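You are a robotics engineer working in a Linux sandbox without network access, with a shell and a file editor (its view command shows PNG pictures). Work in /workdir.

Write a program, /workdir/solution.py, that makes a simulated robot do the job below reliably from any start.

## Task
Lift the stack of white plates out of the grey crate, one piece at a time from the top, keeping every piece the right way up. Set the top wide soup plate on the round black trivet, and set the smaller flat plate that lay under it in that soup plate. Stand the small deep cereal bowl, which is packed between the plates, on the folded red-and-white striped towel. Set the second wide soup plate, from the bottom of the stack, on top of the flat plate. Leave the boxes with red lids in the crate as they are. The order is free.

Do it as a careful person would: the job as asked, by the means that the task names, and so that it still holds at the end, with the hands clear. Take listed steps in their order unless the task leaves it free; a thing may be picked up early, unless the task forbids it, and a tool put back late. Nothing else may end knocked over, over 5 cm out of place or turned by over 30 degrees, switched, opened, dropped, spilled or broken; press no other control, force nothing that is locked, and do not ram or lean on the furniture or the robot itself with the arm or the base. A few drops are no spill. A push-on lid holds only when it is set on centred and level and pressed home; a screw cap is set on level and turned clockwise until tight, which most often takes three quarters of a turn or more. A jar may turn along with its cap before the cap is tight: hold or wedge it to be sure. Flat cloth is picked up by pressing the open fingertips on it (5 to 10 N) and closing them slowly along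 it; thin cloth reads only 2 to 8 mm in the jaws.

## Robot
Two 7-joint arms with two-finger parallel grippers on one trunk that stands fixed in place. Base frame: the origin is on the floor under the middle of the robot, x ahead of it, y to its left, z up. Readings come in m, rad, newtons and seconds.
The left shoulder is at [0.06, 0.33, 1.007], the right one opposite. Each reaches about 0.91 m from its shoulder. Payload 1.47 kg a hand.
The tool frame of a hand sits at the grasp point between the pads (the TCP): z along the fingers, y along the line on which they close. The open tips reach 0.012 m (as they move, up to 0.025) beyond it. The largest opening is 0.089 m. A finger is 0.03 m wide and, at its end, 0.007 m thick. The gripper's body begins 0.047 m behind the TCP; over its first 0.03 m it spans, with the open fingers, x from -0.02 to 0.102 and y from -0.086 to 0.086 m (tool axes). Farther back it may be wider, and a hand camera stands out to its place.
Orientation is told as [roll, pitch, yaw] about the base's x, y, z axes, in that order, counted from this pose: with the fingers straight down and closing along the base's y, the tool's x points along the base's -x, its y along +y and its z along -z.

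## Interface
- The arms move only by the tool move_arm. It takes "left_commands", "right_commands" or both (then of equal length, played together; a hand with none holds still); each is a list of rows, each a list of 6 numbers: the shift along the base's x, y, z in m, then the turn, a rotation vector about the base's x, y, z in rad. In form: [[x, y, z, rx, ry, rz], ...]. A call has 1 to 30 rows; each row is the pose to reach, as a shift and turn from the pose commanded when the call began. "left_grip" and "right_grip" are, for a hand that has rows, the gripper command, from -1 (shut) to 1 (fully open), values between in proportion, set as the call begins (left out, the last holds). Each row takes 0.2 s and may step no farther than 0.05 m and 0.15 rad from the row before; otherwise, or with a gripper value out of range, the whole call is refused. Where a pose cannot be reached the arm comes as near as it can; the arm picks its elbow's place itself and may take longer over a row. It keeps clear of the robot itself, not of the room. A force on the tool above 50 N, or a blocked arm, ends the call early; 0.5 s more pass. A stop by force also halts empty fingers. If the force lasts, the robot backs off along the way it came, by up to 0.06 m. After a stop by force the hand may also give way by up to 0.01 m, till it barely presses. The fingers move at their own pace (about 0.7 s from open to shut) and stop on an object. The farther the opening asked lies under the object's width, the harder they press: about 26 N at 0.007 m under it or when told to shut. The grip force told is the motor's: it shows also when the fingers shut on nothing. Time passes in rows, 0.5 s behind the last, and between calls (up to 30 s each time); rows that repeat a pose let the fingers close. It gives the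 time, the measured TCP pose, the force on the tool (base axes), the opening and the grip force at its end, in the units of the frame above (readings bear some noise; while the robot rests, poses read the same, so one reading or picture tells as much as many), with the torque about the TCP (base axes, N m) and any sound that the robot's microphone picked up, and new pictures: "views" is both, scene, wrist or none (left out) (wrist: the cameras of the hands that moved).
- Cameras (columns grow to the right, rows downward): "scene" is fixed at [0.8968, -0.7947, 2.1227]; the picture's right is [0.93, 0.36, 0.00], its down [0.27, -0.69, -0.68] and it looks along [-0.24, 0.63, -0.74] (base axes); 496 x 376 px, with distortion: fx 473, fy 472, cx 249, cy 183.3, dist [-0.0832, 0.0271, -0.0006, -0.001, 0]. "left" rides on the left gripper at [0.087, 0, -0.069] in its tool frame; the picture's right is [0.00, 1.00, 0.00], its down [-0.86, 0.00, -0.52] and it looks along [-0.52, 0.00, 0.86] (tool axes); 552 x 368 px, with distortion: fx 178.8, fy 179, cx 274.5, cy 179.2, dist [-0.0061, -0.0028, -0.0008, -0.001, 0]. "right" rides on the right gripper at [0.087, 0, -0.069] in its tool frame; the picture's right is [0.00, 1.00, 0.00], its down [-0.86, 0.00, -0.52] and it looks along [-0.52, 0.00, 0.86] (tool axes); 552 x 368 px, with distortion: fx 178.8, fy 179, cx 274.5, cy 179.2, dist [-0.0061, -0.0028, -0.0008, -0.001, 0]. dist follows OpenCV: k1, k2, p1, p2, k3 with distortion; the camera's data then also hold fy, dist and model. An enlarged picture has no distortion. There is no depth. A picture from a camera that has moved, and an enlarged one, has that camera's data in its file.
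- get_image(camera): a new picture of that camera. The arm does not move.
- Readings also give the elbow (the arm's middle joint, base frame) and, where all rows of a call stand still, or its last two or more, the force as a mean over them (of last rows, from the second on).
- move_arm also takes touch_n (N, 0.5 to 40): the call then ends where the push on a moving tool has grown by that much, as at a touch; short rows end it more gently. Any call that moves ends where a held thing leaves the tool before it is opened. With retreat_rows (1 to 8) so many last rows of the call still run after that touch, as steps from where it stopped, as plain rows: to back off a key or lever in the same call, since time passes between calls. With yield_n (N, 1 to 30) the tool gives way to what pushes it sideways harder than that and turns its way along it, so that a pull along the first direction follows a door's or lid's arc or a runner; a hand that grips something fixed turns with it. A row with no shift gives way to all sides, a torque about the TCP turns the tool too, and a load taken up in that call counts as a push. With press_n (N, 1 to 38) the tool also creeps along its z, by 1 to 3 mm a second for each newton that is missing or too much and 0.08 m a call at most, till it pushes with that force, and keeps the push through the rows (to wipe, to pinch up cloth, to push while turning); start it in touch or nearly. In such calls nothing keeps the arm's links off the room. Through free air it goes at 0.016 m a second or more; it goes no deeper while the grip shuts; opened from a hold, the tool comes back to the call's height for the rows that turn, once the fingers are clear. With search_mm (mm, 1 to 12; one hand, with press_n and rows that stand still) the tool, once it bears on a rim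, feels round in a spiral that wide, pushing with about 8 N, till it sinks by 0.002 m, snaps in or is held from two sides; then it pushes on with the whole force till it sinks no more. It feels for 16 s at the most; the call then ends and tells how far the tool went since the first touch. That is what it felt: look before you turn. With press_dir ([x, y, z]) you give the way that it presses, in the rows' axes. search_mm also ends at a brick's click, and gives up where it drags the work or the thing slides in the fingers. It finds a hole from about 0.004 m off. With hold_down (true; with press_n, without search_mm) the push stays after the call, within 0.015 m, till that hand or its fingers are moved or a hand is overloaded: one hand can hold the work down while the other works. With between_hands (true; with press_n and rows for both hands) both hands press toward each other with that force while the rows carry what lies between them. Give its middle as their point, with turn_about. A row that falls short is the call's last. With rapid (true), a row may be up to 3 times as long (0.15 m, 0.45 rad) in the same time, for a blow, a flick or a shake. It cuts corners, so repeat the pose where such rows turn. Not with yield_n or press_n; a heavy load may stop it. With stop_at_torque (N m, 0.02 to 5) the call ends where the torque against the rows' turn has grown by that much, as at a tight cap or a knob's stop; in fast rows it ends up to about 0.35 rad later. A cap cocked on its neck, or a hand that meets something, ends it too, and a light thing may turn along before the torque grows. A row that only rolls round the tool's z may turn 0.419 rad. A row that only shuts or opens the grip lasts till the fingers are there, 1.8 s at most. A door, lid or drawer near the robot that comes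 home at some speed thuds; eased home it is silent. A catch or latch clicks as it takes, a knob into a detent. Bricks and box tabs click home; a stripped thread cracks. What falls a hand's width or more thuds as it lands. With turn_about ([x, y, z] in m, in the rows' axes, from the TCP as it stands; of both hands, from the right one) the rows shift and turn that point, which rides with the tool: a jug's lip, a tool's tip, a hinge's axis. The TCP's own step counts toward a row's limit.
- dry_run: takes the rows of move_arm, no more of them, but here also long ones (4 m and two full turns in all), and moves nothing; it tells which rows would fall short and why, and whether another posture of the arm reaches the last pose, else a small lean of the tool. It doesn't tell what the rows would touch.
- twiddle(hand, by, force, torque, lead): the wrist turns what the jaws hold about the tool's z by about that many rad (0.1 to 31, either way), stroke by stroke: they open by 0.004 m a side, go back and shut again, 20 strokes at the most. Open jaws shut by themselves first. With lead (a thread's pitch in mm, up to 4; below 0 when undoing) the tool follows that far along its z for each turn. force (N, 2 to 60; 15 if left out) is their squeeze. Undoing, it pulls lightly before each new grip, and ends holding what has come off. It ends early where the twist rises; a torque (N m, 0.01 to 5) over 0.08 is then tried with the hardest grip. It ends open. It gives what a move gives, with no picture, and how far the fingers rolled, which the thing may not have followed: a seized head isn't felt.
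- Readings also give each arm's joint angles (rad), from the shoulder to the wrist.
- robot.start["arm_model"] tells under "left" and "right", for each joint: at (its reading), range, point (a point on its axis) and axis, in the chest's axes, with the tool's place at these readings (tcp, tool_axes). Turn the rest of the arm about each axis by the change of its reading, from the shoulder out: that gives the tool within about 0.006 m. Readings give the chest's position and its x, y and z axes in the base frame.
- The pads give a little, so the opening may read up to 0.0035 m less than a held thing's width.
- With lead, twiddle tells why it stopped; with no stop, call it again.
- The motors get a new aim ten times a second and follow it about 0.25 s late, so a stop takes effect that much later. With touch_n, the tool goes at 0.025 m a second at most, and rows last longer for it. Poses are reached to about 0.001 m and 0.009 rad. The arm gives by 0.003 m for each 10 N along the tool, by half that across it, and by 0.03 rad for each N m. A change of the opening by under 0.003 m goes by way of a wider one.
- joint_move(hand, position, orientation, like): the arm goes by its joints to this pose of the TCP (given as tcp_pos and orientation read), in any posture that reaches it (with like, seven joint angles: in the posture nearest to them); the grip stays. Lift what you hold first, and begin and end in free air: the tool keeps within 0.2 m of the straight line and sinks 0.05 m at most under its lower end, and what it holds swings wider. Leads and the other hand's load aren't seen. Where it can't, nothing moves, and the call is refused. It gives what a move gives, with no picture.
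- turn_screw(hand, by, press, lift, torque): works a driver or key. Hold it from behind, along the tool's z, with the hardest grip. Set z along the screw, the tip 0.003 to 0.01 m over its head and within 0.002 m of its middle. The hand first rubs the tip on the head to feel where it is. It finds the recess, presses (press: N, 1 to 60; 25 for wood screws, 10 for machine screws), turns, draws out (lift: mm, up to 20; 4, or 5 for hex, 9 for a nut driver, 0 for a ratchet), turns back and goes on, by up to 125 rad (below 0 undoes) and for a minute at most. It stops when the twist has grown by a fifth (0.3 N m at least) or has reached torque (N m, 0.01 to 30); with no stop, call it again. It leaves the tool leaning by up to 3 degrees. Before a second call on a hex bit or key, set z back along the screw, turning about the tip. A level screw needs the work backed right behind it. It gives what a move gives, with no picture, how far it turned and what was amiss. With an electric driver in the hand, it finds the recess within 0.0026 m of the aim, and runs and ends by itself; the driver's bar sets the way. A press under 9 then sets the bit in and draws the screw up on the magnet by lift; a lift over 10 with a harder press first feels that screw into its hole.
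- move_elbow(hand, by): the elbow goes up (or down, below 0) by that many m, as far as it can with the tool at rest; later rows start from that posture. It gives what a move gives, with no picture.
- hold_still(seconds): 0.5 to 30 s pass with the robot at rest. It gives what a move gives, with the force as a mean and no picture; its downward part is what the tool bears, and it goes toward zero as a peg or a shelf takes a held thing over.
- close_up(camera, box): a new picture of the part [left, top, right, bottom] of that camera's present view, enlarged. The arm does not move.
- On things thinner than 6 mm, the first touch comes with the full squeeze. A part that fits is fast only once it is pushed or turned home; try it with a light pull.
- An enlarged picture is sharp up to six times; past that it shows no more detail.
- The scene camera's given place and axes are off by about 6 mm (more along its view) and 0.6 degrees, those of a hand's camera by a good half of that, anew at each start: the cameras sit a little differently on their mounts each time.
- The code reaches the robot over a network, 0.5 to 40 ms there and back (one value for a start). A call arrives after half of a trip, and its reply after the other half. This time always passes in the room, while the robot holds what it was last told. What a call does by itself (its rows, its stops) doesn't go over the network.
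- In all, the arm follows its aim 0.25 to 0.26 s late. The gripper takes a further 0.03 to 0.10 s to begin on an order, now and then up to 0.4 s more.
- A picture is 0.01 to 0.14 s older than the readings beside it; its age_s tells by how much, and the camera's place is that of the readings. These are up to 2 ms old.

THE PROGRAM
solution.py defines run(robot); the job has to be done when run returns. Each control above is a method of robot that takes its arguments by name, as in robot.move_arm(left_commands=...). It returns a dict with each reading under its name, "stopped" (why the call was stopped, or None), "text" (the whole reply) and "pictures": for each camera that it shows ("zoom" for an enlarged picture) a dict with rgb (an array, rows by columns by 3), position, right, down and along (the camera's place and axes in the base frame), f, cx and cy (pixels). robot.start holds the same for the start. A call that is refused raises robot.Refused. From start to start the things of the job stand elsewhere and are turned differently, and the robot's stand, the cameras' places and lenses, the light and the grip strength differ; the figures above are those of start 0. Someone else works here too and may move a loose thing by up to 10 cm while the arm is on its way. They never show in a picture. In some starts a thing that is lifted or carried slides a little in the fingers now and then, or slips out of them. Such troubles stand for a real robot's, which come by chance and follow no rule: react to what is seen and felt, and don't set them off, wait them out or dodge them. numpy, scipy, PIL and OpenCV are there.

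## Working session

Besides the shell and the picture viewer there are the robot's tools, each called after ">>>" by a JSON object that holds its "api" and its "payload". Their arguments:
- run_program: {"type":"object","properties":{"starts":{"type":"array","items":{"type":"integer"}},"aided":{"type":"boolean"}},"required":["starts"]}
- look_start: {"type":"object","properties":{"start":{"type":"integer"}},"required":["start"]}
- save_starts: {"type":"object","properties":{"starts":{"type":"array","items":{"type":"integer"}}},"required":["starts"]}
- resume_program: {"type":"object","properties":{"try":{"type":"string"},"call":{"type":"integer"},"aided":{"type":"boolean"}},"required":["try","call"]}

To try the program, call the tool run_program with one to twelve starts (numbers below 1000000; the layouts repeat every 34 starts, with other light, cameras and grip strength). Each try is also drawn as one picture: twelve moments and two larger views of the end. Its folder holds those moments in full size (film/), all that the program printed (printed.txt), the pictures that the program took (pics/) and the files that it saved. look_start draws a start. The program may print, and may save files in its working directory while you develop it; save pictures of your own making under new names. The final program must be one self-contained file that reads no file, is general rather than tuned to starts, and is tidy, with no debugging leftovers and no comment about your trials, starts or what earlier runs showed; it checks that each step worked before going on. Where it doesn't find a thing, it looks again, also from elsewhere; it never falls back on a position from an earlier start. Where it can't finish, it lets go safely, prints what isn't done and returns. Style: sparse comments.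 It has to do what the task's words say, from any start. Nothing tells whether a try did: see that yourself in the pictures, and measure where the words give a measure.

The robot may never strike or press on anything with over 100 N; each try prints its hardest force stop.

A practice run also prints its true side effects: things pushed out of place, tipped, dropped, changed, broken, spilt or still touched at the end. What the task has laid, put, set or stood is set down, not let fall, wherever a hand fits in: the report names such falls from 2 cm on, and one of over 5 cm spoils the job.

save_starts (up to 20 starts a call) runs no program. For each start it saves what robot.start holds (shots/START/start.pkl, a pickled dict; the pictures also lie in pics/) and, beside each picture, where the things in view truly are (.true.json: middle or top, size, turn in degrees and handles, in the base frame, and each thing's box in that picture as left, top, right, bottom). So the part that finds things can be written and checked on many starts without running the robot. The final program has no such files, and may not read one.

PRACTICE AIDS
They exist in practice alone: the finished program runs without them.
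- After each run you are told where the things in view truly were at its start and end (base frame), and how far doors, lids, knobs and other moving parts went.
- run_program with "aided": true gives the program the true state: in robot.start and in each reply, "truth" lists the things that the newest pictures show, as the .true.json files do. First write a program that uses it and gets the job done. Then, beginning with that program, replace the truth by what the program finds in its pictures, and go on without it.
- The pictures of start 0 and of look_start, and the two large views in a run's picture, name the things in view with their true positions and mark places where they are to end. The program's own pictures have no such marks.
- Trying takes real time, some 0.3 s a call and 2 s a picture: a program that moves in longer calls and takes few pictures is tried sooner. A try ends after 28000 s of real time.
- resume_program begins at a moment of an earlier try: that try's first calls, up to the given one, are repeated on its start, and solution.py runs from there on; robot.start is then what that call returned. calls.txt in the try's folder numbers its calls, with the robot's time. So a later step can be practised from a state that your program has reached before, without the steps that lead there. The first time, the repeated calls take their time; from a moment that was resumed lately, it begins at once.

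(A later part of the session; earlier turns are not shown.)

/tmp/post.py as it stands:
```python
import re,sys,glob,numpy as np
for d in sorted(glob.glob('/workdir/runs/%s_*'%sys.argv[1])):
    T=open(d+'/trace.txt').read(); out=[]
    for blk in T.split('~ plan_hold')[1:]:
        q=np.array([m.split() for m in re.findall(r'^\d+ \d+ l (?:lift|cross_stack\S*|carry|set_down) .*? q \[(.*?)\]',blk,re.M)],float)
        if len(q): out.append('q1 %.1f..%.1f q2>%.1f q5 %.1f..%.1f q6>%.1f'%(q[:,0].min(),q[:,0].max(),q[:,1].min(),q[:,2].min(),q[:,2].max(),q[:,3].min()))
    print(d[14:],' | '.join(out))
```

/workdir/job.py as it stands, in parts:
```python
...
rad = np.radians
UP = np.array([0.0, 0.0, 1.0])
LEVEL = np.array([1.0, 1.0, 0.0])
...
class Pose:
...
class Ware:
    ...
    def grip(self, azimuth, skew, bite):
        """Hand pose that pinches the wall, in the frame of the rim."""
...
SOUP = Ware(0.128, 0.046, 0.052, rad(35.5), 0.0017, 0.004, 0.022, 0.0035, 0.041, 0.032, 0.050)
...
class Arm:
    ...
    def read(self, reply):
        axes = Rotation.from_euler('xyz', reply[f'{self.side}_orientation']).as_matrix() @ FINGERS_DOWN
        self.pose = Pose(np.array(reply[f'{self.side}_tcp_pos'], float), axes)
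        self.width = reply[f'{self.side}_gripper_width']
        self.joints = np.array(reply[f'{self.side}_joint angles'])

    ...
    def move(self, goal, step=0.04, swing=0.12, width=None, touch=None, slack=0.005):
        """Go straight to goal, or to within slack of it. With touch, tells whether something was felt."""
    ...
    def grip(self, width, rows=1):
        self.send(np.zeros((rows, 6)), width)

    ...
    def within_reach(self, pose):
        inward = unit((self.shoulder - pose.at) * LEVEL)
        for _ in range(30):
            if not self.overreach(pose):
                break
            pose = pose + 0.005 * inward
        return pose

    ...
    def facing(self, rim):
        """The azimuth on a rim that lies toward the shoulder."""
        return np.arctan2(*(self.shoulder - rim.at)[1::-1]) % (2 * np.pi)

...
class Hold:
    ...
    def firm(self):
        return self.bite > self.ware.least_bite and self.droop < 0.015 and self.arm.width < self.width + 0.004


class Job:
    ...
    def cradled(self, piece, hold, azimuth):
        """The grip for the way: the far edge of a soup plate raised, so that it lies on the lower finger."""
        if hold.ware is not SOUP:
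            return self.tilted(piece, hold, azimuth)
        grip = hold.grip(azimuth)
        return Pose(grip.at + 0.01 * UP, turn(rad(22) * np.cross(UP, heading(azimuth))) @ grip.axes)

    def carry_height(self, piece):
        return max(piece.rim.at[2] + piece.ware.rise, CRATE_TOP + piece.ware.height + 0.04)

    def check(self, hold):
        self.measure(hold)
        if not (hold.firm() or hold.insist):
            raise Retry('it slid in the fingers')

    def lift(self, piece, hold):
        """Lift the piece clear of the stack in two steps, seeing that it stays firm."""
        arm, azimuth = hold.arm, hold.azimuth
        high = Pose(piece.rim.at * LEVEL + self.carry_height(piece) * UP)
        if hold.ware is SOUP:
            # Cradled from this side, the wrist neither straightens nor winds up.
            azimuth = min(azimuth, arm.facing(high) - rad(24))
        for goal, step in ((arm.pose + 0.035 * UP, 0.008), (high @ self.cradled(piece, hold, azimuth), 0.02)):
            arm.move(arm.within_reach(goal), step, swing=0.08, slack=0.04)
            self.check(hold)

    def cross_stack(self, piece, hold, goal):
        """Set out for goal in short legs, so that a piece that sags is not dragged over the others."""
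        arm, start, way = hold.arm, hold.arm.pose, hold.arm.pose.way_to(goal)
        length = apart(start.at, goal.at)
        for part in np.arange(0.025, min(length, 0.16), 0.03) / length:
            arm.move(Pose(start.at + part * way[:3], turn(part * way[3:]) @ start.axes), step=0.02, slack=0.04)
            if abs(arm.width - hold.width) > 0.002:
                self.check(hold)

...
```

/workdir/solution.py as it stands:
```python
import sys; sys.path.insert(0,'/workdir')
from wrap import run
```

```bash
cd /workdir && for s in 439 420 421; do grep -m1 -A32 "grasp bite" runs/052_start$s/trace.txt | grep " l " | cut -c1-130; echo; done; grep -B12 -A8 "Trying" runs/052_start443/trace.txt | cut -c1-200
```

```text
24 51 l lift [0.6004, -0.1419, 1.2351] F [-0.2, 0.6, -4.7] T0.57 w 0.0051 q [ 0.7  0.3 -0.7  0.8] {'heard': 'snap'}
27 55 l lift [0.6571, -0.077, 1.2587] F [-0.4, 0.3, -4.4] T0.60 w 0.0051 q [-0.5  0.6  0.3  0.2] 
30 57 l cross_stack<carry [0.6617, -0.0532, 1.2606] F [0.3, 0.1, -5.7] T0.60 w 0.0051 q [-0.6  0.6  0.3  0.2] 
31 58 l cross_stack<carry [0.6681, -0.0231, 1.2593] F [0.1, 0.3, -4.8] T0.57 w 0.0051 q [-0.7  0.6  0.3  0.2] 
32 60 l cross_stack<carry [0.6737, 0.006, 1.2588] F [-0.6, 0.1, -5.3] T0.56 w 0.0051 q [-0.8  0.6  0.3  0.2] 
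33 61 l cross_stack<carry [0.6826, 0.0351, 1.2594] F [0.2, -0.7, -5.0] T0.59 w 0.0051 q [-0.8  0.6  0.3  0.2] 
34 62 l cross_stack<carry [0.6891, 0.0646, 1.2588] F [0.8, -0.2, -5.5] T0.55 w 0.0051 q [-0.9  0.6  0.3  0.2] 
35 64 l carry [0.7316, 0.2551, 1.264] F [-0.3, 0.7, -5.0] T0.56 w 0.0051 q [-1.2  0.6  0.3  0.3] 
39 68 l carry [0.7315, 0.2522, 1.0791] F [0.6, -1.1, -5.2] T0.58 w 0.0051 q [-1.   0.5  0.2  0.3] 
43 71 l carry [0.7239, 0.2551, 1.0013] F [0.5, 0.1, -4.4] T0.58 w 0.0051 q [-1.   0.6  0.2  0.2] 
44 72 l set_down [0.7236, 0.256, 0.9908] F [-0.1, -0.1, -4.9] T0.55 w 0.0051 q [-1.   0.6  0.2  0.1] 
45 75 l set_down [0.7231, 0.2568, 0.9669] F [-0.1, 0.5, -4.3] T0.42 w 0.0051 q [-1.   0.7  0.3  0.1] {'stopped in row 10 (left han
46 77 l grip<let_go [0.7235, 0.2571, 0.9663] F [0.1, 0.4, -0.4] T0.04 w 0.0129 q [-1.   0.7  0.3  0.1] 
47 78 l let_go [0.726, 0.2566, 0.9681] F [0.1, 0.0, 0.8] T0.06 w 0.0204 q [-1.   0.7  0.3  0.1] 
48 80 l let_go [0.6881, 0.286, 1.0026] F [-0.8, -0.7, -0.3] T0.01 w 0.0204 q [-1.3  0.6  0.3  0.2] 
49 82 l rise<withdraw [0.6894, 0.2871, 1.262] F [-0.3, -0.1, -0.3] T0.05 w 0.0204 q [-1.3  0.3  0.3  0.8] 
50 83 l withdraw [0.7397, 0.2008, 1.3] F [0.0, 0.3, 0.5] T0.04 w 0.0204 q [-0.6  0.3 -0.2  0.6] 
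51 86 l joint_move [0.4546, 0.2377, 1.3148] F [0.0, -0.3, 0.3] T0.02 w 0.0204 q [ 0.4 -0.9 -0.   0.4] 

24 50 l lift [0.6957, -0.0579, 1.2416] F [-0.9, 0.3, -4.5] T0.55 w 0.0045 q [ 0.6  0.4 -0.6  0.8] 
27 53 l lift [0.7376, 0.0122, 1.2633] F [-0.9, -1.4, -3.8] T0.55 w 0.0045 q [-0.5  0.6  0.3  0.2] 
30 56 l cross_stack<carry [0.7469, 0.0369, 1.262] F [-0.2, 1.0, -6.3] T0.57 w 0.0045 q [-0.5  0.6  0.3  0.2] 
31 56 l cross_stack<carry [0.7531, 0.0636, 1.2631] F [-0.3, -0.6, -4.8] T0.57 w 0.0045 q [-0.6  0.6  0.3  0.3] 
32 58 l cross_stack<carry [0.7615, 0.0953, 1.2644] F [-0.2, 0.3, -4.8] T0.59 w 0.0045 q [-0.6  0.6  0.3  0.3] 
33 58 l cross_stack<carry [0.7706, 0.1215, 1.2621] F [-0.1, 0.2, -4.7] T0.55 w 0.0045 q [-0.7  0.6  0.3  0.3] 
34 60 l cross_stack<carry [0.7794, 0.153, 1.264] F [-0.2, -0.7, -4.8] T0.59 w 0.0045 q [-0.7  0.6  0.3  0.3] 
35 63 l carry [0.8355, 0.3428, 1.2624] F [-0.4, -0.4, -5.5] T0.54 w 0.0045 q [-0.8  0.7  0.3  0.4] 
39 67 l carry [0.8368, 0.3421, 1.0769] F [0.0, -0.6, -6.0] T0.58 w 0.0045 q [-0.7  0.7  0.1  0.5] 
43 70 l carry [0.8347, 0.3444, 0.9964] F [-0.5, 0.5, -5.2] T0.57 w 0.0045 q [-0.7  0.8  0.1  0.3] 
44 70 l set_down [0.8355, 0.3442, 0.9878] F [0.9, 0.4, -3.5] T0.58 w 0.0045 q [-0.7  0.8  0.1  0.3] 
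45 73 l set_down [0.835, 0.3426, 0.9665] F [0.5, -0.5, -3.9] T0.42 w 0.0041 q [-0.7  0.9  0.1  0.3] {'stopped in row 9 (left hand)
46 75 l grip<let_go [0.8342, 0.342, 0.9655] F [0.7, 0.1, -0.5] T0.02 w 0.0118 q [-0.7  0.9  0.1  0.3] 
47 76 l let_go [0.8354, 0.3411, 0.9682] F [-0.1, 0.2, 0.0] T0.02 w 0.0199 q [-0.7  0.9  0.1  0.3] 
48 78 l let_go [0.7922, 0.3674, 1.0027] F [0.0, 1.2, -0.4] T0.04 w 0.0199 q [-0.9  0.7  0.2  0.3] 
49 80 l rise<withdraw [0.7881, 0.3653, 1.2596] F [0.7, 0.0, 0.3] T0.04 w 0.0199 q [-0.7  0.6  0.1  0.9] 
50 81 l withdraw [0.7375, 0.2006, 1.3022] F [-0.5, 0.3, 0.2] T0.02 w 0.0199 q [-0.5  0.2 -0.   0.6] 
51 84 l joint_move [0.4547, 0.2371, 1.3151] F [0.7, -0.3, -1.2] T0.03 w 0.0199 q [ 0.4 -0.9 -0.   0.4] 

24 49 l lift [0.5982, -0.0521, 1.2382] F [0.4, -0.1, -4.7] T0.61 w 0.0041 q [ 0.5  0.1 -0.7  0.7] 
27 53 l lift [0.6479, 0.0188, 1.2627] F [-0.3, 0.7, -5.6] T0.57 w 0.0041 q [0.2 0.1 1.4 0.6] 
30 55 l cross_stack<carry [0.6531, 0.0425, 1.2625] F [-0.2, -0.2, -4.8] T0.58 w 0.0041 q [0.2 0.  1.4 0.6] 
31 56 l cross_stack<carry [0.662, 0.073, 1.2625] F [0.2, -0.3, -4.9] T0.56 w 0.0041 q [0.1 0.  1.4 0.6] 
32 57 l cross_stack<carry [0.6681, 0.1012, 1.263] F [0.2, 0.9, -5.6] T0.59 w 0.0041 q [0.1 0.  1.4 0.6] 
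33 58 l cross_stack<carry [0.6738, 0.1302, 1.2612] F [-0.3, -0.8, -5.8] T0.62 w 0.0041 q [ 0.1 -0.   1.4  0.6] 
34 59 l cross_stack<carry [0.6838, 0.1597, 1.2624] F [0.3, 0.1, -5.3] T0.60 w 0.0041 q [0.1 0.  1.4 0.6] 
35 62 l carry [0.727, 0.3396, 1.264] F [-0.2, -1.3, -5.9] T0.59 w 0.0041 q [-0.1  0.1  1.4  0.7] 
39 66 l carry [0.7299, 0.3366, 1.0756] F [-0.5, -0.6, -5.0] T0.57 w 0.0041 q [-0.   0.2  1.1  0.6] 
43 69 l carry [0.7309, 0.3374, 0.989] F [-0.2, -0.8, -5.2] T0.59 w 0.0041 q [-0.1  0.3  1.3  0.5] 
44 70 l set_down [0.7276, 0.3426, 0.9859] F [0.4, -0.2, -4.9] T0.59 w 0.0041 q [-0.1  0.3  1.4  0.5] 
45 72 l set_down [0.7265, 0.3429, 0.9649] F [1.1, 0.7, -2.7] T0.40 w 0.0041 q [-0.1  0.3  1.4  0.5] {'stopped in row 9 (left hand)
46 74 l grip<let_go [0.7262, 0.344, 0.9639] F [-0.7, -0.2, 0.5] T0.05 w 0.012 q [-0.1  0.3  1.4  0.5] 
47 76 l let_go [0.728, 0.343, 0.9668] F [0.3, -0.8, -0.9] T0.04 w 0.0199 q [-0.1  0.3  1.4  0.5] 
48 78 l let_go [0.6861, 0.3692, 0.9996] F [0.3, 0.2, 0.0] T0.05 w 0.0199 q [-0.1  0.2  1.3  0.6] 
49 80 l rise<withdraw [0.6831, 0.3703, 1.263] F [0.6, 0.6, 0.1] T0.03 w 0.0199 q [-0.1  0.1  0.8  1. ] 
50 81 l withdraw [0.7418, 0.1964, 1.2985] F [-0.7, 0.0, 0.0] T0.03 w 0.0199 q [0.2 0.2 0.3 0.6] 
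51 84 l joint_move [0.4542, 0.2371, 1.3155] F [0.2, -1.2, 0.1] T0.04 w 0.0199 q [ 0.4 -0.9 -0.   0.4] 

177 236 l grasp<pick [0.6653, 0.0614, 1.1565] F [0.1, 0.4, -0.4] T0.06 w 0.0215 q [-0.   0.3  0.9  1.1] 
178 239 l grasp<pick [0.6728, 0.0261, 1.1326] F [0.3, 0.2, 0.2] T0.02 w 0.0215 q [0.  0.4 0.9 1. ] 
179 240 l grasp<pick [0.6717, 0.0296, 1.1281] F [1.5, 0.0, 0.3] T0.04 w 0.0108 q [0.  0.4 0.9 1. ] 
180 242 l grip<grasp [0.6716, 0.0292, 1.1272] F [-0.3, -0.2, -0.3] T0.21 w 0.0046 q [0.  0.4 0.9 1. ] 
   ~ grasp bite 0.0410
181 243 l lift [0.6707, 0.0304, 1.161] F [-0.1, -0.9, -4.8] T0.63 w 0.0065 q [0.1 0.4 0.8 1.1] 
       striped  [0.702, -0.09, 1.119] t8
   ~ measure bite 0.0250 droop 0.021
184 247 l set_down<put_back [0.6699, 0.0378, 1.1357] F [0.5, 0.2, -0.7] T0.40 w 0.0041 q [0.  0.4 0.9 1. ] {'stopped in row 13 (left hand)': 'the force on the tool changed by as much as was asked; the
185 248 l grip<let_go [0.6705, 0.0362, 1.1352] F [-0.2, 0.0, -0.1] T0.02 w 0.0121 q [0.  0.4 0.9 1. ] 
186 249 l let_go<put_back [0.6703, 0.0352, 1.1379] F [-0.4, 0.3, 1.1] T0.06 w 0.02 q [0.  0.4 0.9 1. ] 
187 250 l let_go<put_back [0.661, 0.0708, 1.1632] F [-0.3, -0.3, 1.0] T0.01 w 0.02 q [-0.   0.3  0.9  1.1] 
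Trying the second soup plate again: it slid in the fingers.
188 252 l rise<withdraw [0.6602, 0.0695, 1.261] F [0.5, -0.2, 0.0] T0.02 w 0.02 q [-0.   0.4  0.8  1.3] 
189 255 l withdraw [0.74, 0.2006, 1.2975] F [0.3, 0.0, -0.2] T0.04 w 0.02 q [0.1 0.2 0.3 0.6] 
190 258 l joint_move [0.4545, 0.2371, 1.3148] F [0.8, -0.4, 0.3] T0.03 w 0.02 q [ 0.4 -0.9  0.   0.4] 
       striped  [0.703, -0.086, 1.112] t0
   ~ best_fit [0.8434, 0.2519, 0.9519] t0 [0.959] r0.099
   ~ best_fit [0.7013, -0.0861, 1.1351] t0 [0.936 0.654] r0.127
   ~ best_fit [0.8357, 0.2503, 0.9744] t0 [0.734] r0.127
   ~ plan_hold az 95 skew 0
```

```bash
cd /workdir && python3 - <<'EOF'
s=open('job.py').read()
old=s[s.index("    def lift(self, piece, hold):"):s.index("    def cross_stack(")]
new='''    def lift(self, piece, hold):
        """Lift the piece clear of the stack in two steps, seeing that it stays firm."""
        arm, azimuth = hold.arm, hold.azimuth
        arm.move(arm.within_reach(arm.pose + 0.035 * UP), step=0.008, slack=0.04)
        self.check(hold)
        side = arm.facing(piece.rim) - rad(24)
        if hold.ware is SOUP and azimuth > side + rad(10):
            # Cradled from further round, the wrist would straighten and wind up.
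            azimuth = side
            arm.move(arm.within_reach(piece.rim @ hold.grip(azimuth) + 0.045 * UP), swing=0.08, slack=0.04)
        high = Pose(piece.rim.at * LEVEL + self.carry_height(piece) * UP)
        arm.move(arm.within_reach(high @ self.cradled(piece, hold, azimuth)), step=0.02, swing=0.08, slack=0.04)
        self.check(hold)

'''
s=s.replace(old,new)
s=s.replace("arm.move(arm.within_reach(piece.rim @ hold.grip(azimuth) + 0.045 * UP), swing=0.08, slack=0.04)","arm.move(arm.within_reach(Pose(piece.rim.at + 0.045 * UP) @ hold.grip(azimuth)), swing=0.08, slack=0.04)")
open('job.py','w').write(s)
EOF
awk 'length>120' job.py; cp job.py /tmp/job_v13.py
```

```text
(no output)
```

>>> {"api": "run_program", "payload": {"starts": [443,434,440,420,439,224,405,400], "aided": true}}

```text
start 443: the program ran to its end; ended at 282 s after 214 calls; force stops 0; side effects: none; picture: runs/053_start443/film.png
truly, at the start (base frame, m): striped soup bowl middle [0.709, -0.075, 1.188], turned 0.0 degrees; trivet middle [0.836, 0.253, 0.919], turned -86.0 degrees; side plate middle [0.7, -0.08, 1.168], turned 0.0 degrees; cereal bowl middle [0.7, -0.08, 1.129], turned 0.0 degrees; folded tea towel middle [0.555, 0.272, 0.918], turned -76.0 degrees; striped soup bowl middle [0.7, -0.08, 1.113], turned 0.0 degrees
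truly, at the end (base frame, m): striped soup bowl middle [0.836, 0.252, 0.952], turned -22.0 degrees; trivet middle [0.836, 0.253, 0.919], turned -86.0 degrees; side plate middle [0.828, 0.259, 0.95], turned 16.0 degrees; cereal bowl middle [0.557, 0.268, 0.961], turned 30.0 degrees; folded tea towel middle [0.555, 0.272, 0.918], turned -76.0 degrees; striped soup bowl middle [0.839, 0.255, 0.969], turned 44.0 degrees
truly, parts that move: top sink unit drawer slides from 0 (shut) to 475 (open) mm: 0 at the start, 0 to 0 on the way, 0 at the end; second sink unit drawer slides from 0 (shut) to 475 (open) mm: 0 at the start, 0 to 0 on the way, 0 at the end; tap spout turns from 0 (shut) to 60 (open) degrees: 0 at the start, 0 to 0 on the way, 0 at the end

start 434: the program ran to its end; ended at 286 s after 216 calls; force stops 0; side effects: none; picture: runs/053_start434/film.png
truly, at the start (base frame, m): striped soup bowl middle [0.709, -0.125, 1.188], turned 0.0 degrees; trivet middle [0.815, 0.246, 0.919], turned -175.0 degrees; side plate middle [0.7, -0.13, 1.168], turned 0.0 degrees; cereal bowl middle [0.7, -0.13, 1.129], turned 0.0 degrees; folded tea towel middle [0.553, 0.181, 0.918], turned 96.0 degrees; striped soup bowl middle [0.7, -0.13, 1.113], turned 0.0 degrees
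truly, at the end (base frame, m): striped soup bowl middle [0.815, 0.235, 0.952], turned -21.0 degrees; trivet middle [0.815, 0.246, 0.919], turned -175.0 degrees; side plate middle [0.813, 0.237, 0.949], turned 19.0 degrees; cereal bowl middle [0.556, 0.181, 0.961], turned 29.0 degrees; folded tea towel middle [0.553, 0.181, 0.918], turned 96.0 degrees; striped soup bowl middle [0.814, 0.236, 0.969], turned 44.0 degrees; oblong box lid middle [0.7, -0.13, 1.081], turned 0.0 degrees
truly, parts that move: top sink unit drawer slides from 0 (shut) to 475 (open) mm: 0 at the start, 0 to 0 on the way, 0 at the end; second sink unit drawer slides from 0 (shut) to 475 (open) mm: 0 at the start, 0 to 0 on the way, 0 at the end

start 440: the program ran to its end; ended at 287 s after 215 calls; force stops 0; side effects: none; picture: runs/053_start440/film.png
truly, at the start (base frame, m): striped soup bowl middle [0.809, -0.175, 1.188], turned 0.0 degrees; trivet middle [0.903, 0.153, 0.919], turned 66.0 degrees; side plate middle [0.8, -0.18, 1.168], turned 0.0 degrees; cereal bowl middle [0.8, -0.18, 1.129], turned 0.0 degrees; folded tea towel middle [0.665, 0.15, 0.918], turned 0.0 degrees; striped soup bowl middle [0.8, -0.18, 1.113], turned 0.0 degrees
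truly, at the end (base frame, m): striped soup bowl middle [0.908, 0.15, 0.952], turned -6.0 degrees; trivet middle [0.903, 0.153, 0.919], turned 66.0 degrees; side plate middle [0.909, 0.15, 0.949], turned 12.0 degrees; cereal bowl middle [0.665, 0.153, 0.961], turned 27.0 degrees; folded tea towel middle [0.665, 0.15, 0.918], turned 0.0 degrees; striped soup bowl middle [0.906, 0.149, 0.969], turned 17.0 degrees
truly, parts that move: top sink unit drawer slides from 0 (shut) to 475 (open) mm: 0 at the start, 0 to 0 on the way, 0 at the end; second sink unit drawer slides from 0 (shut) to 475 (open) mm: 0 at the start, 0 to 0 on the way, 0 at the end

start 420: the program ran to its end; ended at 290 s after 214 calls; force stops 0; side effects: none; picture: runs/053_start420/film.png
truly, at the start (base frame, m): striped soup bowl middle [0.809, -0.075, 1.188], turned 0.0 degrees; trivet middle [0.931, 0.287, 0.919], turned -103.0 degrees; side plate middle [0.8, -0.08, 1.168], turned 0.0 degrees; cereal bowl middle [0.8, -0.08, 1.129], turned 0.0 degrees; folded tea towel middle [0.68, 0.261, 0.918], turned -2.0 degrees; striped soup bowl middle [0.8, -0.08, 1.113], turned 0.0 degrees
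truly, at the end (base frame, m): striped soup bowl middle [0.936, 0.286, 0.952], turned -22.0 degrees; trivet middle [0.931, 0.287, 0.919], turned -103.0 degrees; side plate middle [0.933, 0.285, 0.949], turned 22.0 degrees; cereal bowl middle [0.682, 0.264, 0.961], turned -5.0 degrees; folded tea towel middle [0.68, 0.261, 0.918], turned -2.0 degrees; striped soup bowl middle [0.936, 0.284, 0.969], turned 37.0 degrees
truly, parts that move: top sink unit drawer slides from 0 (shut) to 475 (open) mm: 0 at the start, 0 to 0 on the way, 0 at the end; second sink unit drawer slides from 0 (shut) to 475 (open) mm: 0 at the start, 0 to 0 on the way, 0 at the end

start 439: the program ran to its end; ended at 285 s after 216 calls; force stops 0; side effects: none; picture: runs/053_start439/film.png
truly, at the start (base frame, m): striped soup bowl middle [0.709, -0.175, 1.188], turned 0.0 degrees; trivet middle [0.814, 0.188, 0.919], turned -75.0 degrees; side plate middle [0.7, -0.18, 1.168], turned 0.0 degrees; cereal bowl middle [0.7, -0.18, 1.129], turned 0.0 degrees; folded tea towel middle [0.563, 0.1, 0.918], turned -79.0 degrees; striped soup bowl middle [0.7, -0.18, 1.113], turned 0.0 degrees
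truly, at the end (base frame, m): striped soup bowl middle [0.816, 0.181, 0.952], turned -22.0 degrees; trivet middle [0.814, 0.188, 0.919], turned -75.0 degrees; side plate middle [0.815, 0.182, 0.949], turned 17.0 degrees; cereal bowl middle [0.564, 0.1, 0.961], turned 20.0 degrees; folded tea towel middle [0.563, 0.1, 0.918], turned -79.0 degrees; striped soup bowl middle [0.815, 0.185, 0.969], turned 38.0 degrees; oblong box lid middle [0.7, -0.18, 1.081], turned 0.0 degrees; food box middle [0.7, -0.18, 1.051], turned 0.0 degrees
truly, parts that move: top sink unit drawer slides from 0 (shut) to 475 (open) mm: 0 at the start, 0 to 0 on the way, 0 at the end; second sink unit drawer slides from 0 (shut) to 475 (open) mm: 0 at the start, 0 to 0 on the way, 0 at the end

start 224: the program ran to its end; ended at 292 s after 214 calls; force stops 0; side effects: none; picture: runs/053_start224/film.png
truly, at the start (base frame, m): striped soup bowl middle [0.759, -0.175, 1.188], turned 0.0 degrees; trivet middle [0.874, 0.133, 0.919], turned -87.0 degrees; side plate middle [0.75, -0.18, 1.168], turned 0.0 degrees; cereal bowl middle [0.75, -0.18, 1.129], turned 0.0 degrees; folded tea towel middle [0.6, 0.121, 0.918], turned -67.0 degrees; striped soup bowl middle [0.75, -0.18, 1.113], turned 0.0 degrees
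truly, at the end (base frame, m): striped soup bowl middle [0.877, 0.129, 0.952], turned -28.0 degrees; trivet middle [0.874, 0.133, 0.919], turned -87.0 degrees; side plate middle [0.873, 0.134, 0.949], turned 9.0 degrees; cereal bowl middle [0.598, 0.122, 0.961], turned 33.0 degrees; folded tea towel middle [0.6, 0.121, 0.918], turned -67.0 degrees; striped soup bowl middle [0.874, 0.125, 0.969], turned 33.0 degrees
truly, parts that move: top sink unit drawer slides from 0 (shut) to 475 (open) mm: 0 at the start, 0 to 0 on the way, 0 at the end; second sink unit drawer slides from 0 (shut) to 475 (open) mm: 0 at the start, 0 to 0 on the way, 0 at the end

start 405: the program ran to its end; ended at 293 s after 214 calls; force stops 0; side effects: none; picture: runs/053_start405/film.png
truly, at the start (base frame, m): striped soup bowl middle [0.709, -0.175, 1.188], turned 0.0 degrees; trivet middle [0.814, 0.188, 0.919], turned -75.0 degrees; side plate middle [0.7, -0.18, 1.168], turned 0.0 degrees; cereal bowl middle [0.7, -0.18, 1.129], turned 0.0 degrees; folded tea towel middle [0.563, 0.1, 0.918], turned -79.0 degrees; striped soup bowl middle [0.7, -0.18, 1.113], turned 0.0 degrees
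truly, at the end (base frame, m): striped soup bowl middle [0.821, 0.184, 0.952], turned -20.0 degrees; trivet middle [0.814, 0.188, 0.919], turned -75.0 degrees; side plate middle [0.817, 0.186, 0.949], turned 19.0 degrees; cereal bowl middle [0.574, 0.101, 0.961], turned 17.0 degrees; folded tea towel middle [0.564, 0.1, 0.918], turned -79.0 degrees; striped soup bowl middle [0.823, 0.181, 0.969], turned 37.0 degrees; oblong box lid middle [0.7, -0.179, 1.081], turned 0.0 degrees; food box middle [0.7, -0.179, 1.051], turned 0.0 degrees
truly, parts that move: top sink unit drawer slides from 0 (shut) to 475 (open) mm: 0 at the start, 0 to 0 on the way, 0 at the end; second sink unit drawer slides from 0 (shut) to 475 (open) mm: 0 at the start, 0 to 0 on the way, 0 at the end

start 400: the program ran to its end; ended at 291 s after 219 calls; force stops 0; side effects: none; picture: runs/053_start400/film.png
truly, at the start (base frame, m): striped soup bowl middle [0.709, -0.125, 1.188], turned 0.0 degrees; trivet middle [0.815, 0.246, 0.919], turned -175.0 degrees; side plate middle [0.7, -0.13, 1.168], turned 0.0 degrees; cereal bowl middle [0.7, -0.13, 1.129], turned 0.0 degrees; folded tea towel middle [0.553, 0.181, 0.918], turned 96.0 degrees; striped soup bowl middle [0.7, -0.13, 1.113], turned 0.0 degrees
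truly, at the end (base frame, m): striped soup bowl middle [0.817, 0.237, 0.952], turned -20.0 degrees; trivet middle [0.815, 0.246, 0.919], turned -175.0 degrees; side plate middle [0.817, 0.239, 0.949], turned 17.0 degrees; cereal bowl middle [0.56, 0.187, 0.961], turned 39.0 degrees; folded tea towel middle [0.555, 0.181, 0.918], turned 96.0 degrees; striped soup bowl middle [0.814, 0.238, 0.969], turned 44.0 degrees; oblong box lid middle [0.7, -0.13, 1.081], turned 0.0 degrees
truly, parts that move: second sink unit drawer slides from 0 (shut) to 475 (open) mm: 0 at the start, 0 to 0 on the way, 0 at the end; top sink unit drawer slides from 0 (shut) to 475 (open) mm: 0 at the start, 0 to 0 on the way, 0 at the end
```

```bash
cd /workdir && python3 summ.py 053 | cut -c1-400; python3 /tmp/slides.py 053 0.004; python3 /tmp/post.py 053
```

```text
053_start224 top  5/t0 flat  6/t3 last  5/t3 bowl  2/t0 | 41-36-36-36 38-38-45-45 32-36-36-36 41-41-41-36 | pop snap 
053_start400 top  9/t0 flat  2/t1 last  3/t1 bowl  8/t0 | 41-41-36-36 34-34-39-39 32v9-32v11-32v20-32v19 41-41-41-41 | 
053_start405 top  8/t0 flat  4/t2 last  4/t2 bowl 10/t0 | 41-41-41-41 38-38-38-38 32-45v9-45v9-45v9 41-41-36-36 | pop, pop snap, snap 
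053_start420 top  5/t0 flat  3/t1 last  2/t1 bowl  4/t0 | 41-41-41-41 39-39-45-40 32-32-32-32 41-41-41-41 | pop, pop snap, snap 
053_start434 top 11/t0 flat  3/t1 last  1/t1 bowl  3/t0 | 41-41-41-41 33-33-33-33 38v9-38v9-38v9-38v9 41-41-41-41 | 
053_start439 top  7/t0 flat  1/t1 last  4/t1 bowl  1/t0 | 41-41-41-41 40-40-46-46 32-32-32-32 41-46-41-41 | pop snap 
053_start440 top  6/t0 flat  1/t0 last  2/t0 bowl  3/t0 | 41-41-45-45 44-44-44-44 32-32-39-39v11 41-41-41-41 | pop, pop snap, snap 
053_start443 top  1/t0 flat 11/t4 last  4/t4 bowl  4/t0 | 41-41-36-36 40-40-40-40 32-32-32-32 41-41-41-41 | 
053_start224 41 st 114/t2 119/t22 120/t23 120/t2 
053_start224 41 st 113/t2 114/t21 115/t21 118/t6 
053_start400 41 st 114/t1 119/t22 119/t22 119/t2 
053_start405 41 st 115/t2 117/t22 120/t22 120/t6 
053_start443 41 st 115/t0 119/t22 119/t23 119/t0 
053_start224 q1 -0.8..0.7 q2>0.5 q5 -0.6..0.6 q6>0.2 | q1 -0.1..0.4 q2>0.4 q5 0.4..0.9 q6>0.5 | q1 -0.3..0.2 q2>0.4 q5 0.6..1.3 q6>0.5
053_start400 q1 -0.6..0.5 q2>0.1 q5 -0.7..1.4 q6>0.4 | q1 -0.1..0.4 q2>0.1 q5 0.5..1.3 q6>0.5 | q1 -0.4..0.1 q2>0.1 q5 0.7..1.6 q6>0.5
053_start405 q1 -1.2..0.6 q2>0.3 q5 -0.7..1.0 q6>0.2 | q1 -0.0..0.4 q2>0.2 q5 0.5..1.2 q6>0.5 | q1 -0.3..0.2 q2>0.1 q5 0.7..1.5 q6>0.5
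053_start420 q1 -0.6..0.6 q2>0.4 q5 -0.6..0.7 q6>0.3 | q1 -0.1..0.3 q2>0.4 q5 0.5..0.9 q6>0.4 | q1 -0.3..0.1 q2>0.4 q5 0.6..1.3 q6>0.4
053_start434 q1 -0.5..0.5 q2>0.1 q5 -0.7..1.4 q6>0.4 | q1 -0.1..0.4 q2>0.1 q5 0.6..1.3 q6>0.5 | q1 -0.3..0.1 q2>0.1 q5 0.8..1.6 q6>0.5
053_start439 q1 -1.2..0.7 q2>0.3 q5 -0.7..1.0 q6>0.2 | q1 -0.1..0.4 q2>0.2 q5 0.5..1.3 q6>0.5 | q1 -0.3..0.2 q2>0.1 q5 0.7..1.5 q6>0.5
053_start440 q1 -0.5..0.6 q2>0.5 q5 -0.0..0.8 q6>0.3 | q1 -0.1..0.4 q2>0.4 q5 0.4..0.8 q6>0.5 | q1 -0.4..0.3 q2>0.5 q5 0.4..1.1 q6>0.3
053_start443 q1 -0.2..0.4 q2>0.0 q5 -0.7..1.4 q6>0.5 | q1 -0.1..0.3 q2>0.1 q5 0.6..1.2 q6>0.5 | q1 -0.3..0.0 q2>0.1 q5 0.8..1.6 q6>0.5
```

```bash
cd /workdir && diff /tmp/job_v10.py job.py; cp job.py solution.py; python3 -m pyflakes solution.py 2>&1 | head; grep -n "open(\|truth\|pickle\|json\|import" solution.py; ls runs | sed 's/.*start//' | sort -n | uniq | tail -3
```

```text
478c478
<         """Go by the joints, so as to end in a known posture."""
---
>         """Go by the joints, so as to end in a known posture; where that is refused, aim a little higher."""
480,484c480,485
<         try:
<             self.read(self.robot.joint_move(hand=self.side, position=goal.at.tolist(),
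<                                             orientation=angles.tolist(), like=posture))
<         except self.robot.Refused:
<             self.move(goal, slack=0.08)
---
>         for extra in (0.0, 0.004, 0.008, 0.03, 0.06):
>             with suppress(self.robot.Refused):
>                 self.read(self.robot.joint_move(hand=self.side, position=(goal.at + extra * UP).tolist(),
>                                                 orientation=angles.tolist(), like=posture))
>                 return
>         self.move(goal, slack=0.08)
549d549
<             self.move(self.ready, slack=0.06)
550a551
>             self.move(self.ready, slack=0.06)
580a582,585
>     def facing(self, rim):
>         """The azimuth on a rim that lies toward the shoulder."""
>         return np.arctan2(*(self.shoulder - rim.at)[1::-1]) % (2 * np.pi)
> 
588c593
<         facing = np.arctan2(*(self.shoulder - rim.at)[1::-1])
---
>         facing = self.facing(rim)
784c789
<             hold.droop = max(0.0, ware.body(level)[:, 2].min() - ware.body(rim)[:, 2].min())
---
>             hold.droop = max(0.0, -ware.height - ware.body(level.inverse() @ rim)[:, 2].min())
809c814,815
<             azimuth, skew = side(piece.rim, 0.0, 0.04, 20 if piece is self.top else -20)[0], 0.0
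---
>             on_flat = piece is self.top and piece.rim.at[2] > CRATE_TOP
>             azimuth, skew = side(piece.rim, 0.0, 0.04, 20 if on_flat else -20)[0], 0.0
874a881,887
>     def cradled(self, piece, hold, azimuth):
>         """The grip for the way: the far edge of a soup plate raised, so that it lies on the lower finger."""
>         if hold.ware is not SOUP:
>             return self.tilted(piece, hold, azimuth)
>         grip = hold.grip(azimuth)
>         return Pose(grip.at + 0.01 * UP, turn(rad(22) * np.cross(UP, heading(azimuth))) @ grip.axes)
> 
885c898,905
<         arm = hold.arm
---
>         arm, azimuth = hold.arm, hold.azimuth
>         arm.move(arm.within_reach(arm.pose + 0.035 * UP), step=0.008, slack=0.04)
>         self.check(hold)
>         side = arm.facing(piece.rim) - rad(24)
>         if hold.ware is SOUP and azimuth > side + rad(10):
>             # Cradled from further round, the wrist would straighten and wind up.
>             azimuth = side
>             arm.move(arm.within_reach(Pose(piece.rim.at + 0.045 * UP) @ hold.grip(azimuth)), swing=0.08, slack=0.04)
887,889c907,908
<         for goal, step in ((arm.pose + 0.035 * UP, 0.008), (high @ self.tilted(piece, hold, hold.azimuth), 0.02)):
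<             arm.move(arm.within_reach(goal), step, slack=0.04)
<             self.check(hold)
---
>         arm.move(arm.within_reach(high @ self.cradled(piece, hold, azimuth)), step=0.02, swing=0.08, slack=0.04)
>         self.check(hold)
906c925,926
<             goal = arm.within_reach(entry @ self.tilted(piece, hold, azimuth) + (rise + hold.droop) * UP)
---
>             grip = (self.cradled if rise > 0.11 else self.tilted)(piece, hold, azimuth)
>             goal = arm.within_reach(entry @ grip + (rise + hold.droop) * UP)
945c965,967
<                     arm.move(arm.within_reach(arm.pose + (COUNTER - arm.pose.at[2]) * UP), step=0.005, touch=4)
---
>                     rim = arm.pose @ hold.grip(0.0).inverse()
>                     upright = Pose(rim.at, turn(np.cross(rim.z, UP)) @ rim.axes) @ hold.grip(0.0)
>                     arm.move(arm.within_reach(upright + (COUNTER - upright.at[2]) * UP), step=0.005, touch=4)
987c1009
<             arm.move(brim + 0.016 * UP, width=0.0)
---
>             arm.move(brim + 0.016 * UP, step=0.015, width=0.0, slack=0.015)
990c1012
<             arm.move(brim + 0.03 * UP)
---
>             arm.move(brim + 0.03 * UP, step=0.015, slack=0.015)
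python3.13: No module named pyflakes
2:from contextlib import suppress
3:from dataclasses import dataclass, field
4:from itertools import product
6:import cv2
7:import numpy as np
8:from scipy.spatial.transform import Rotation
441
442
443
```

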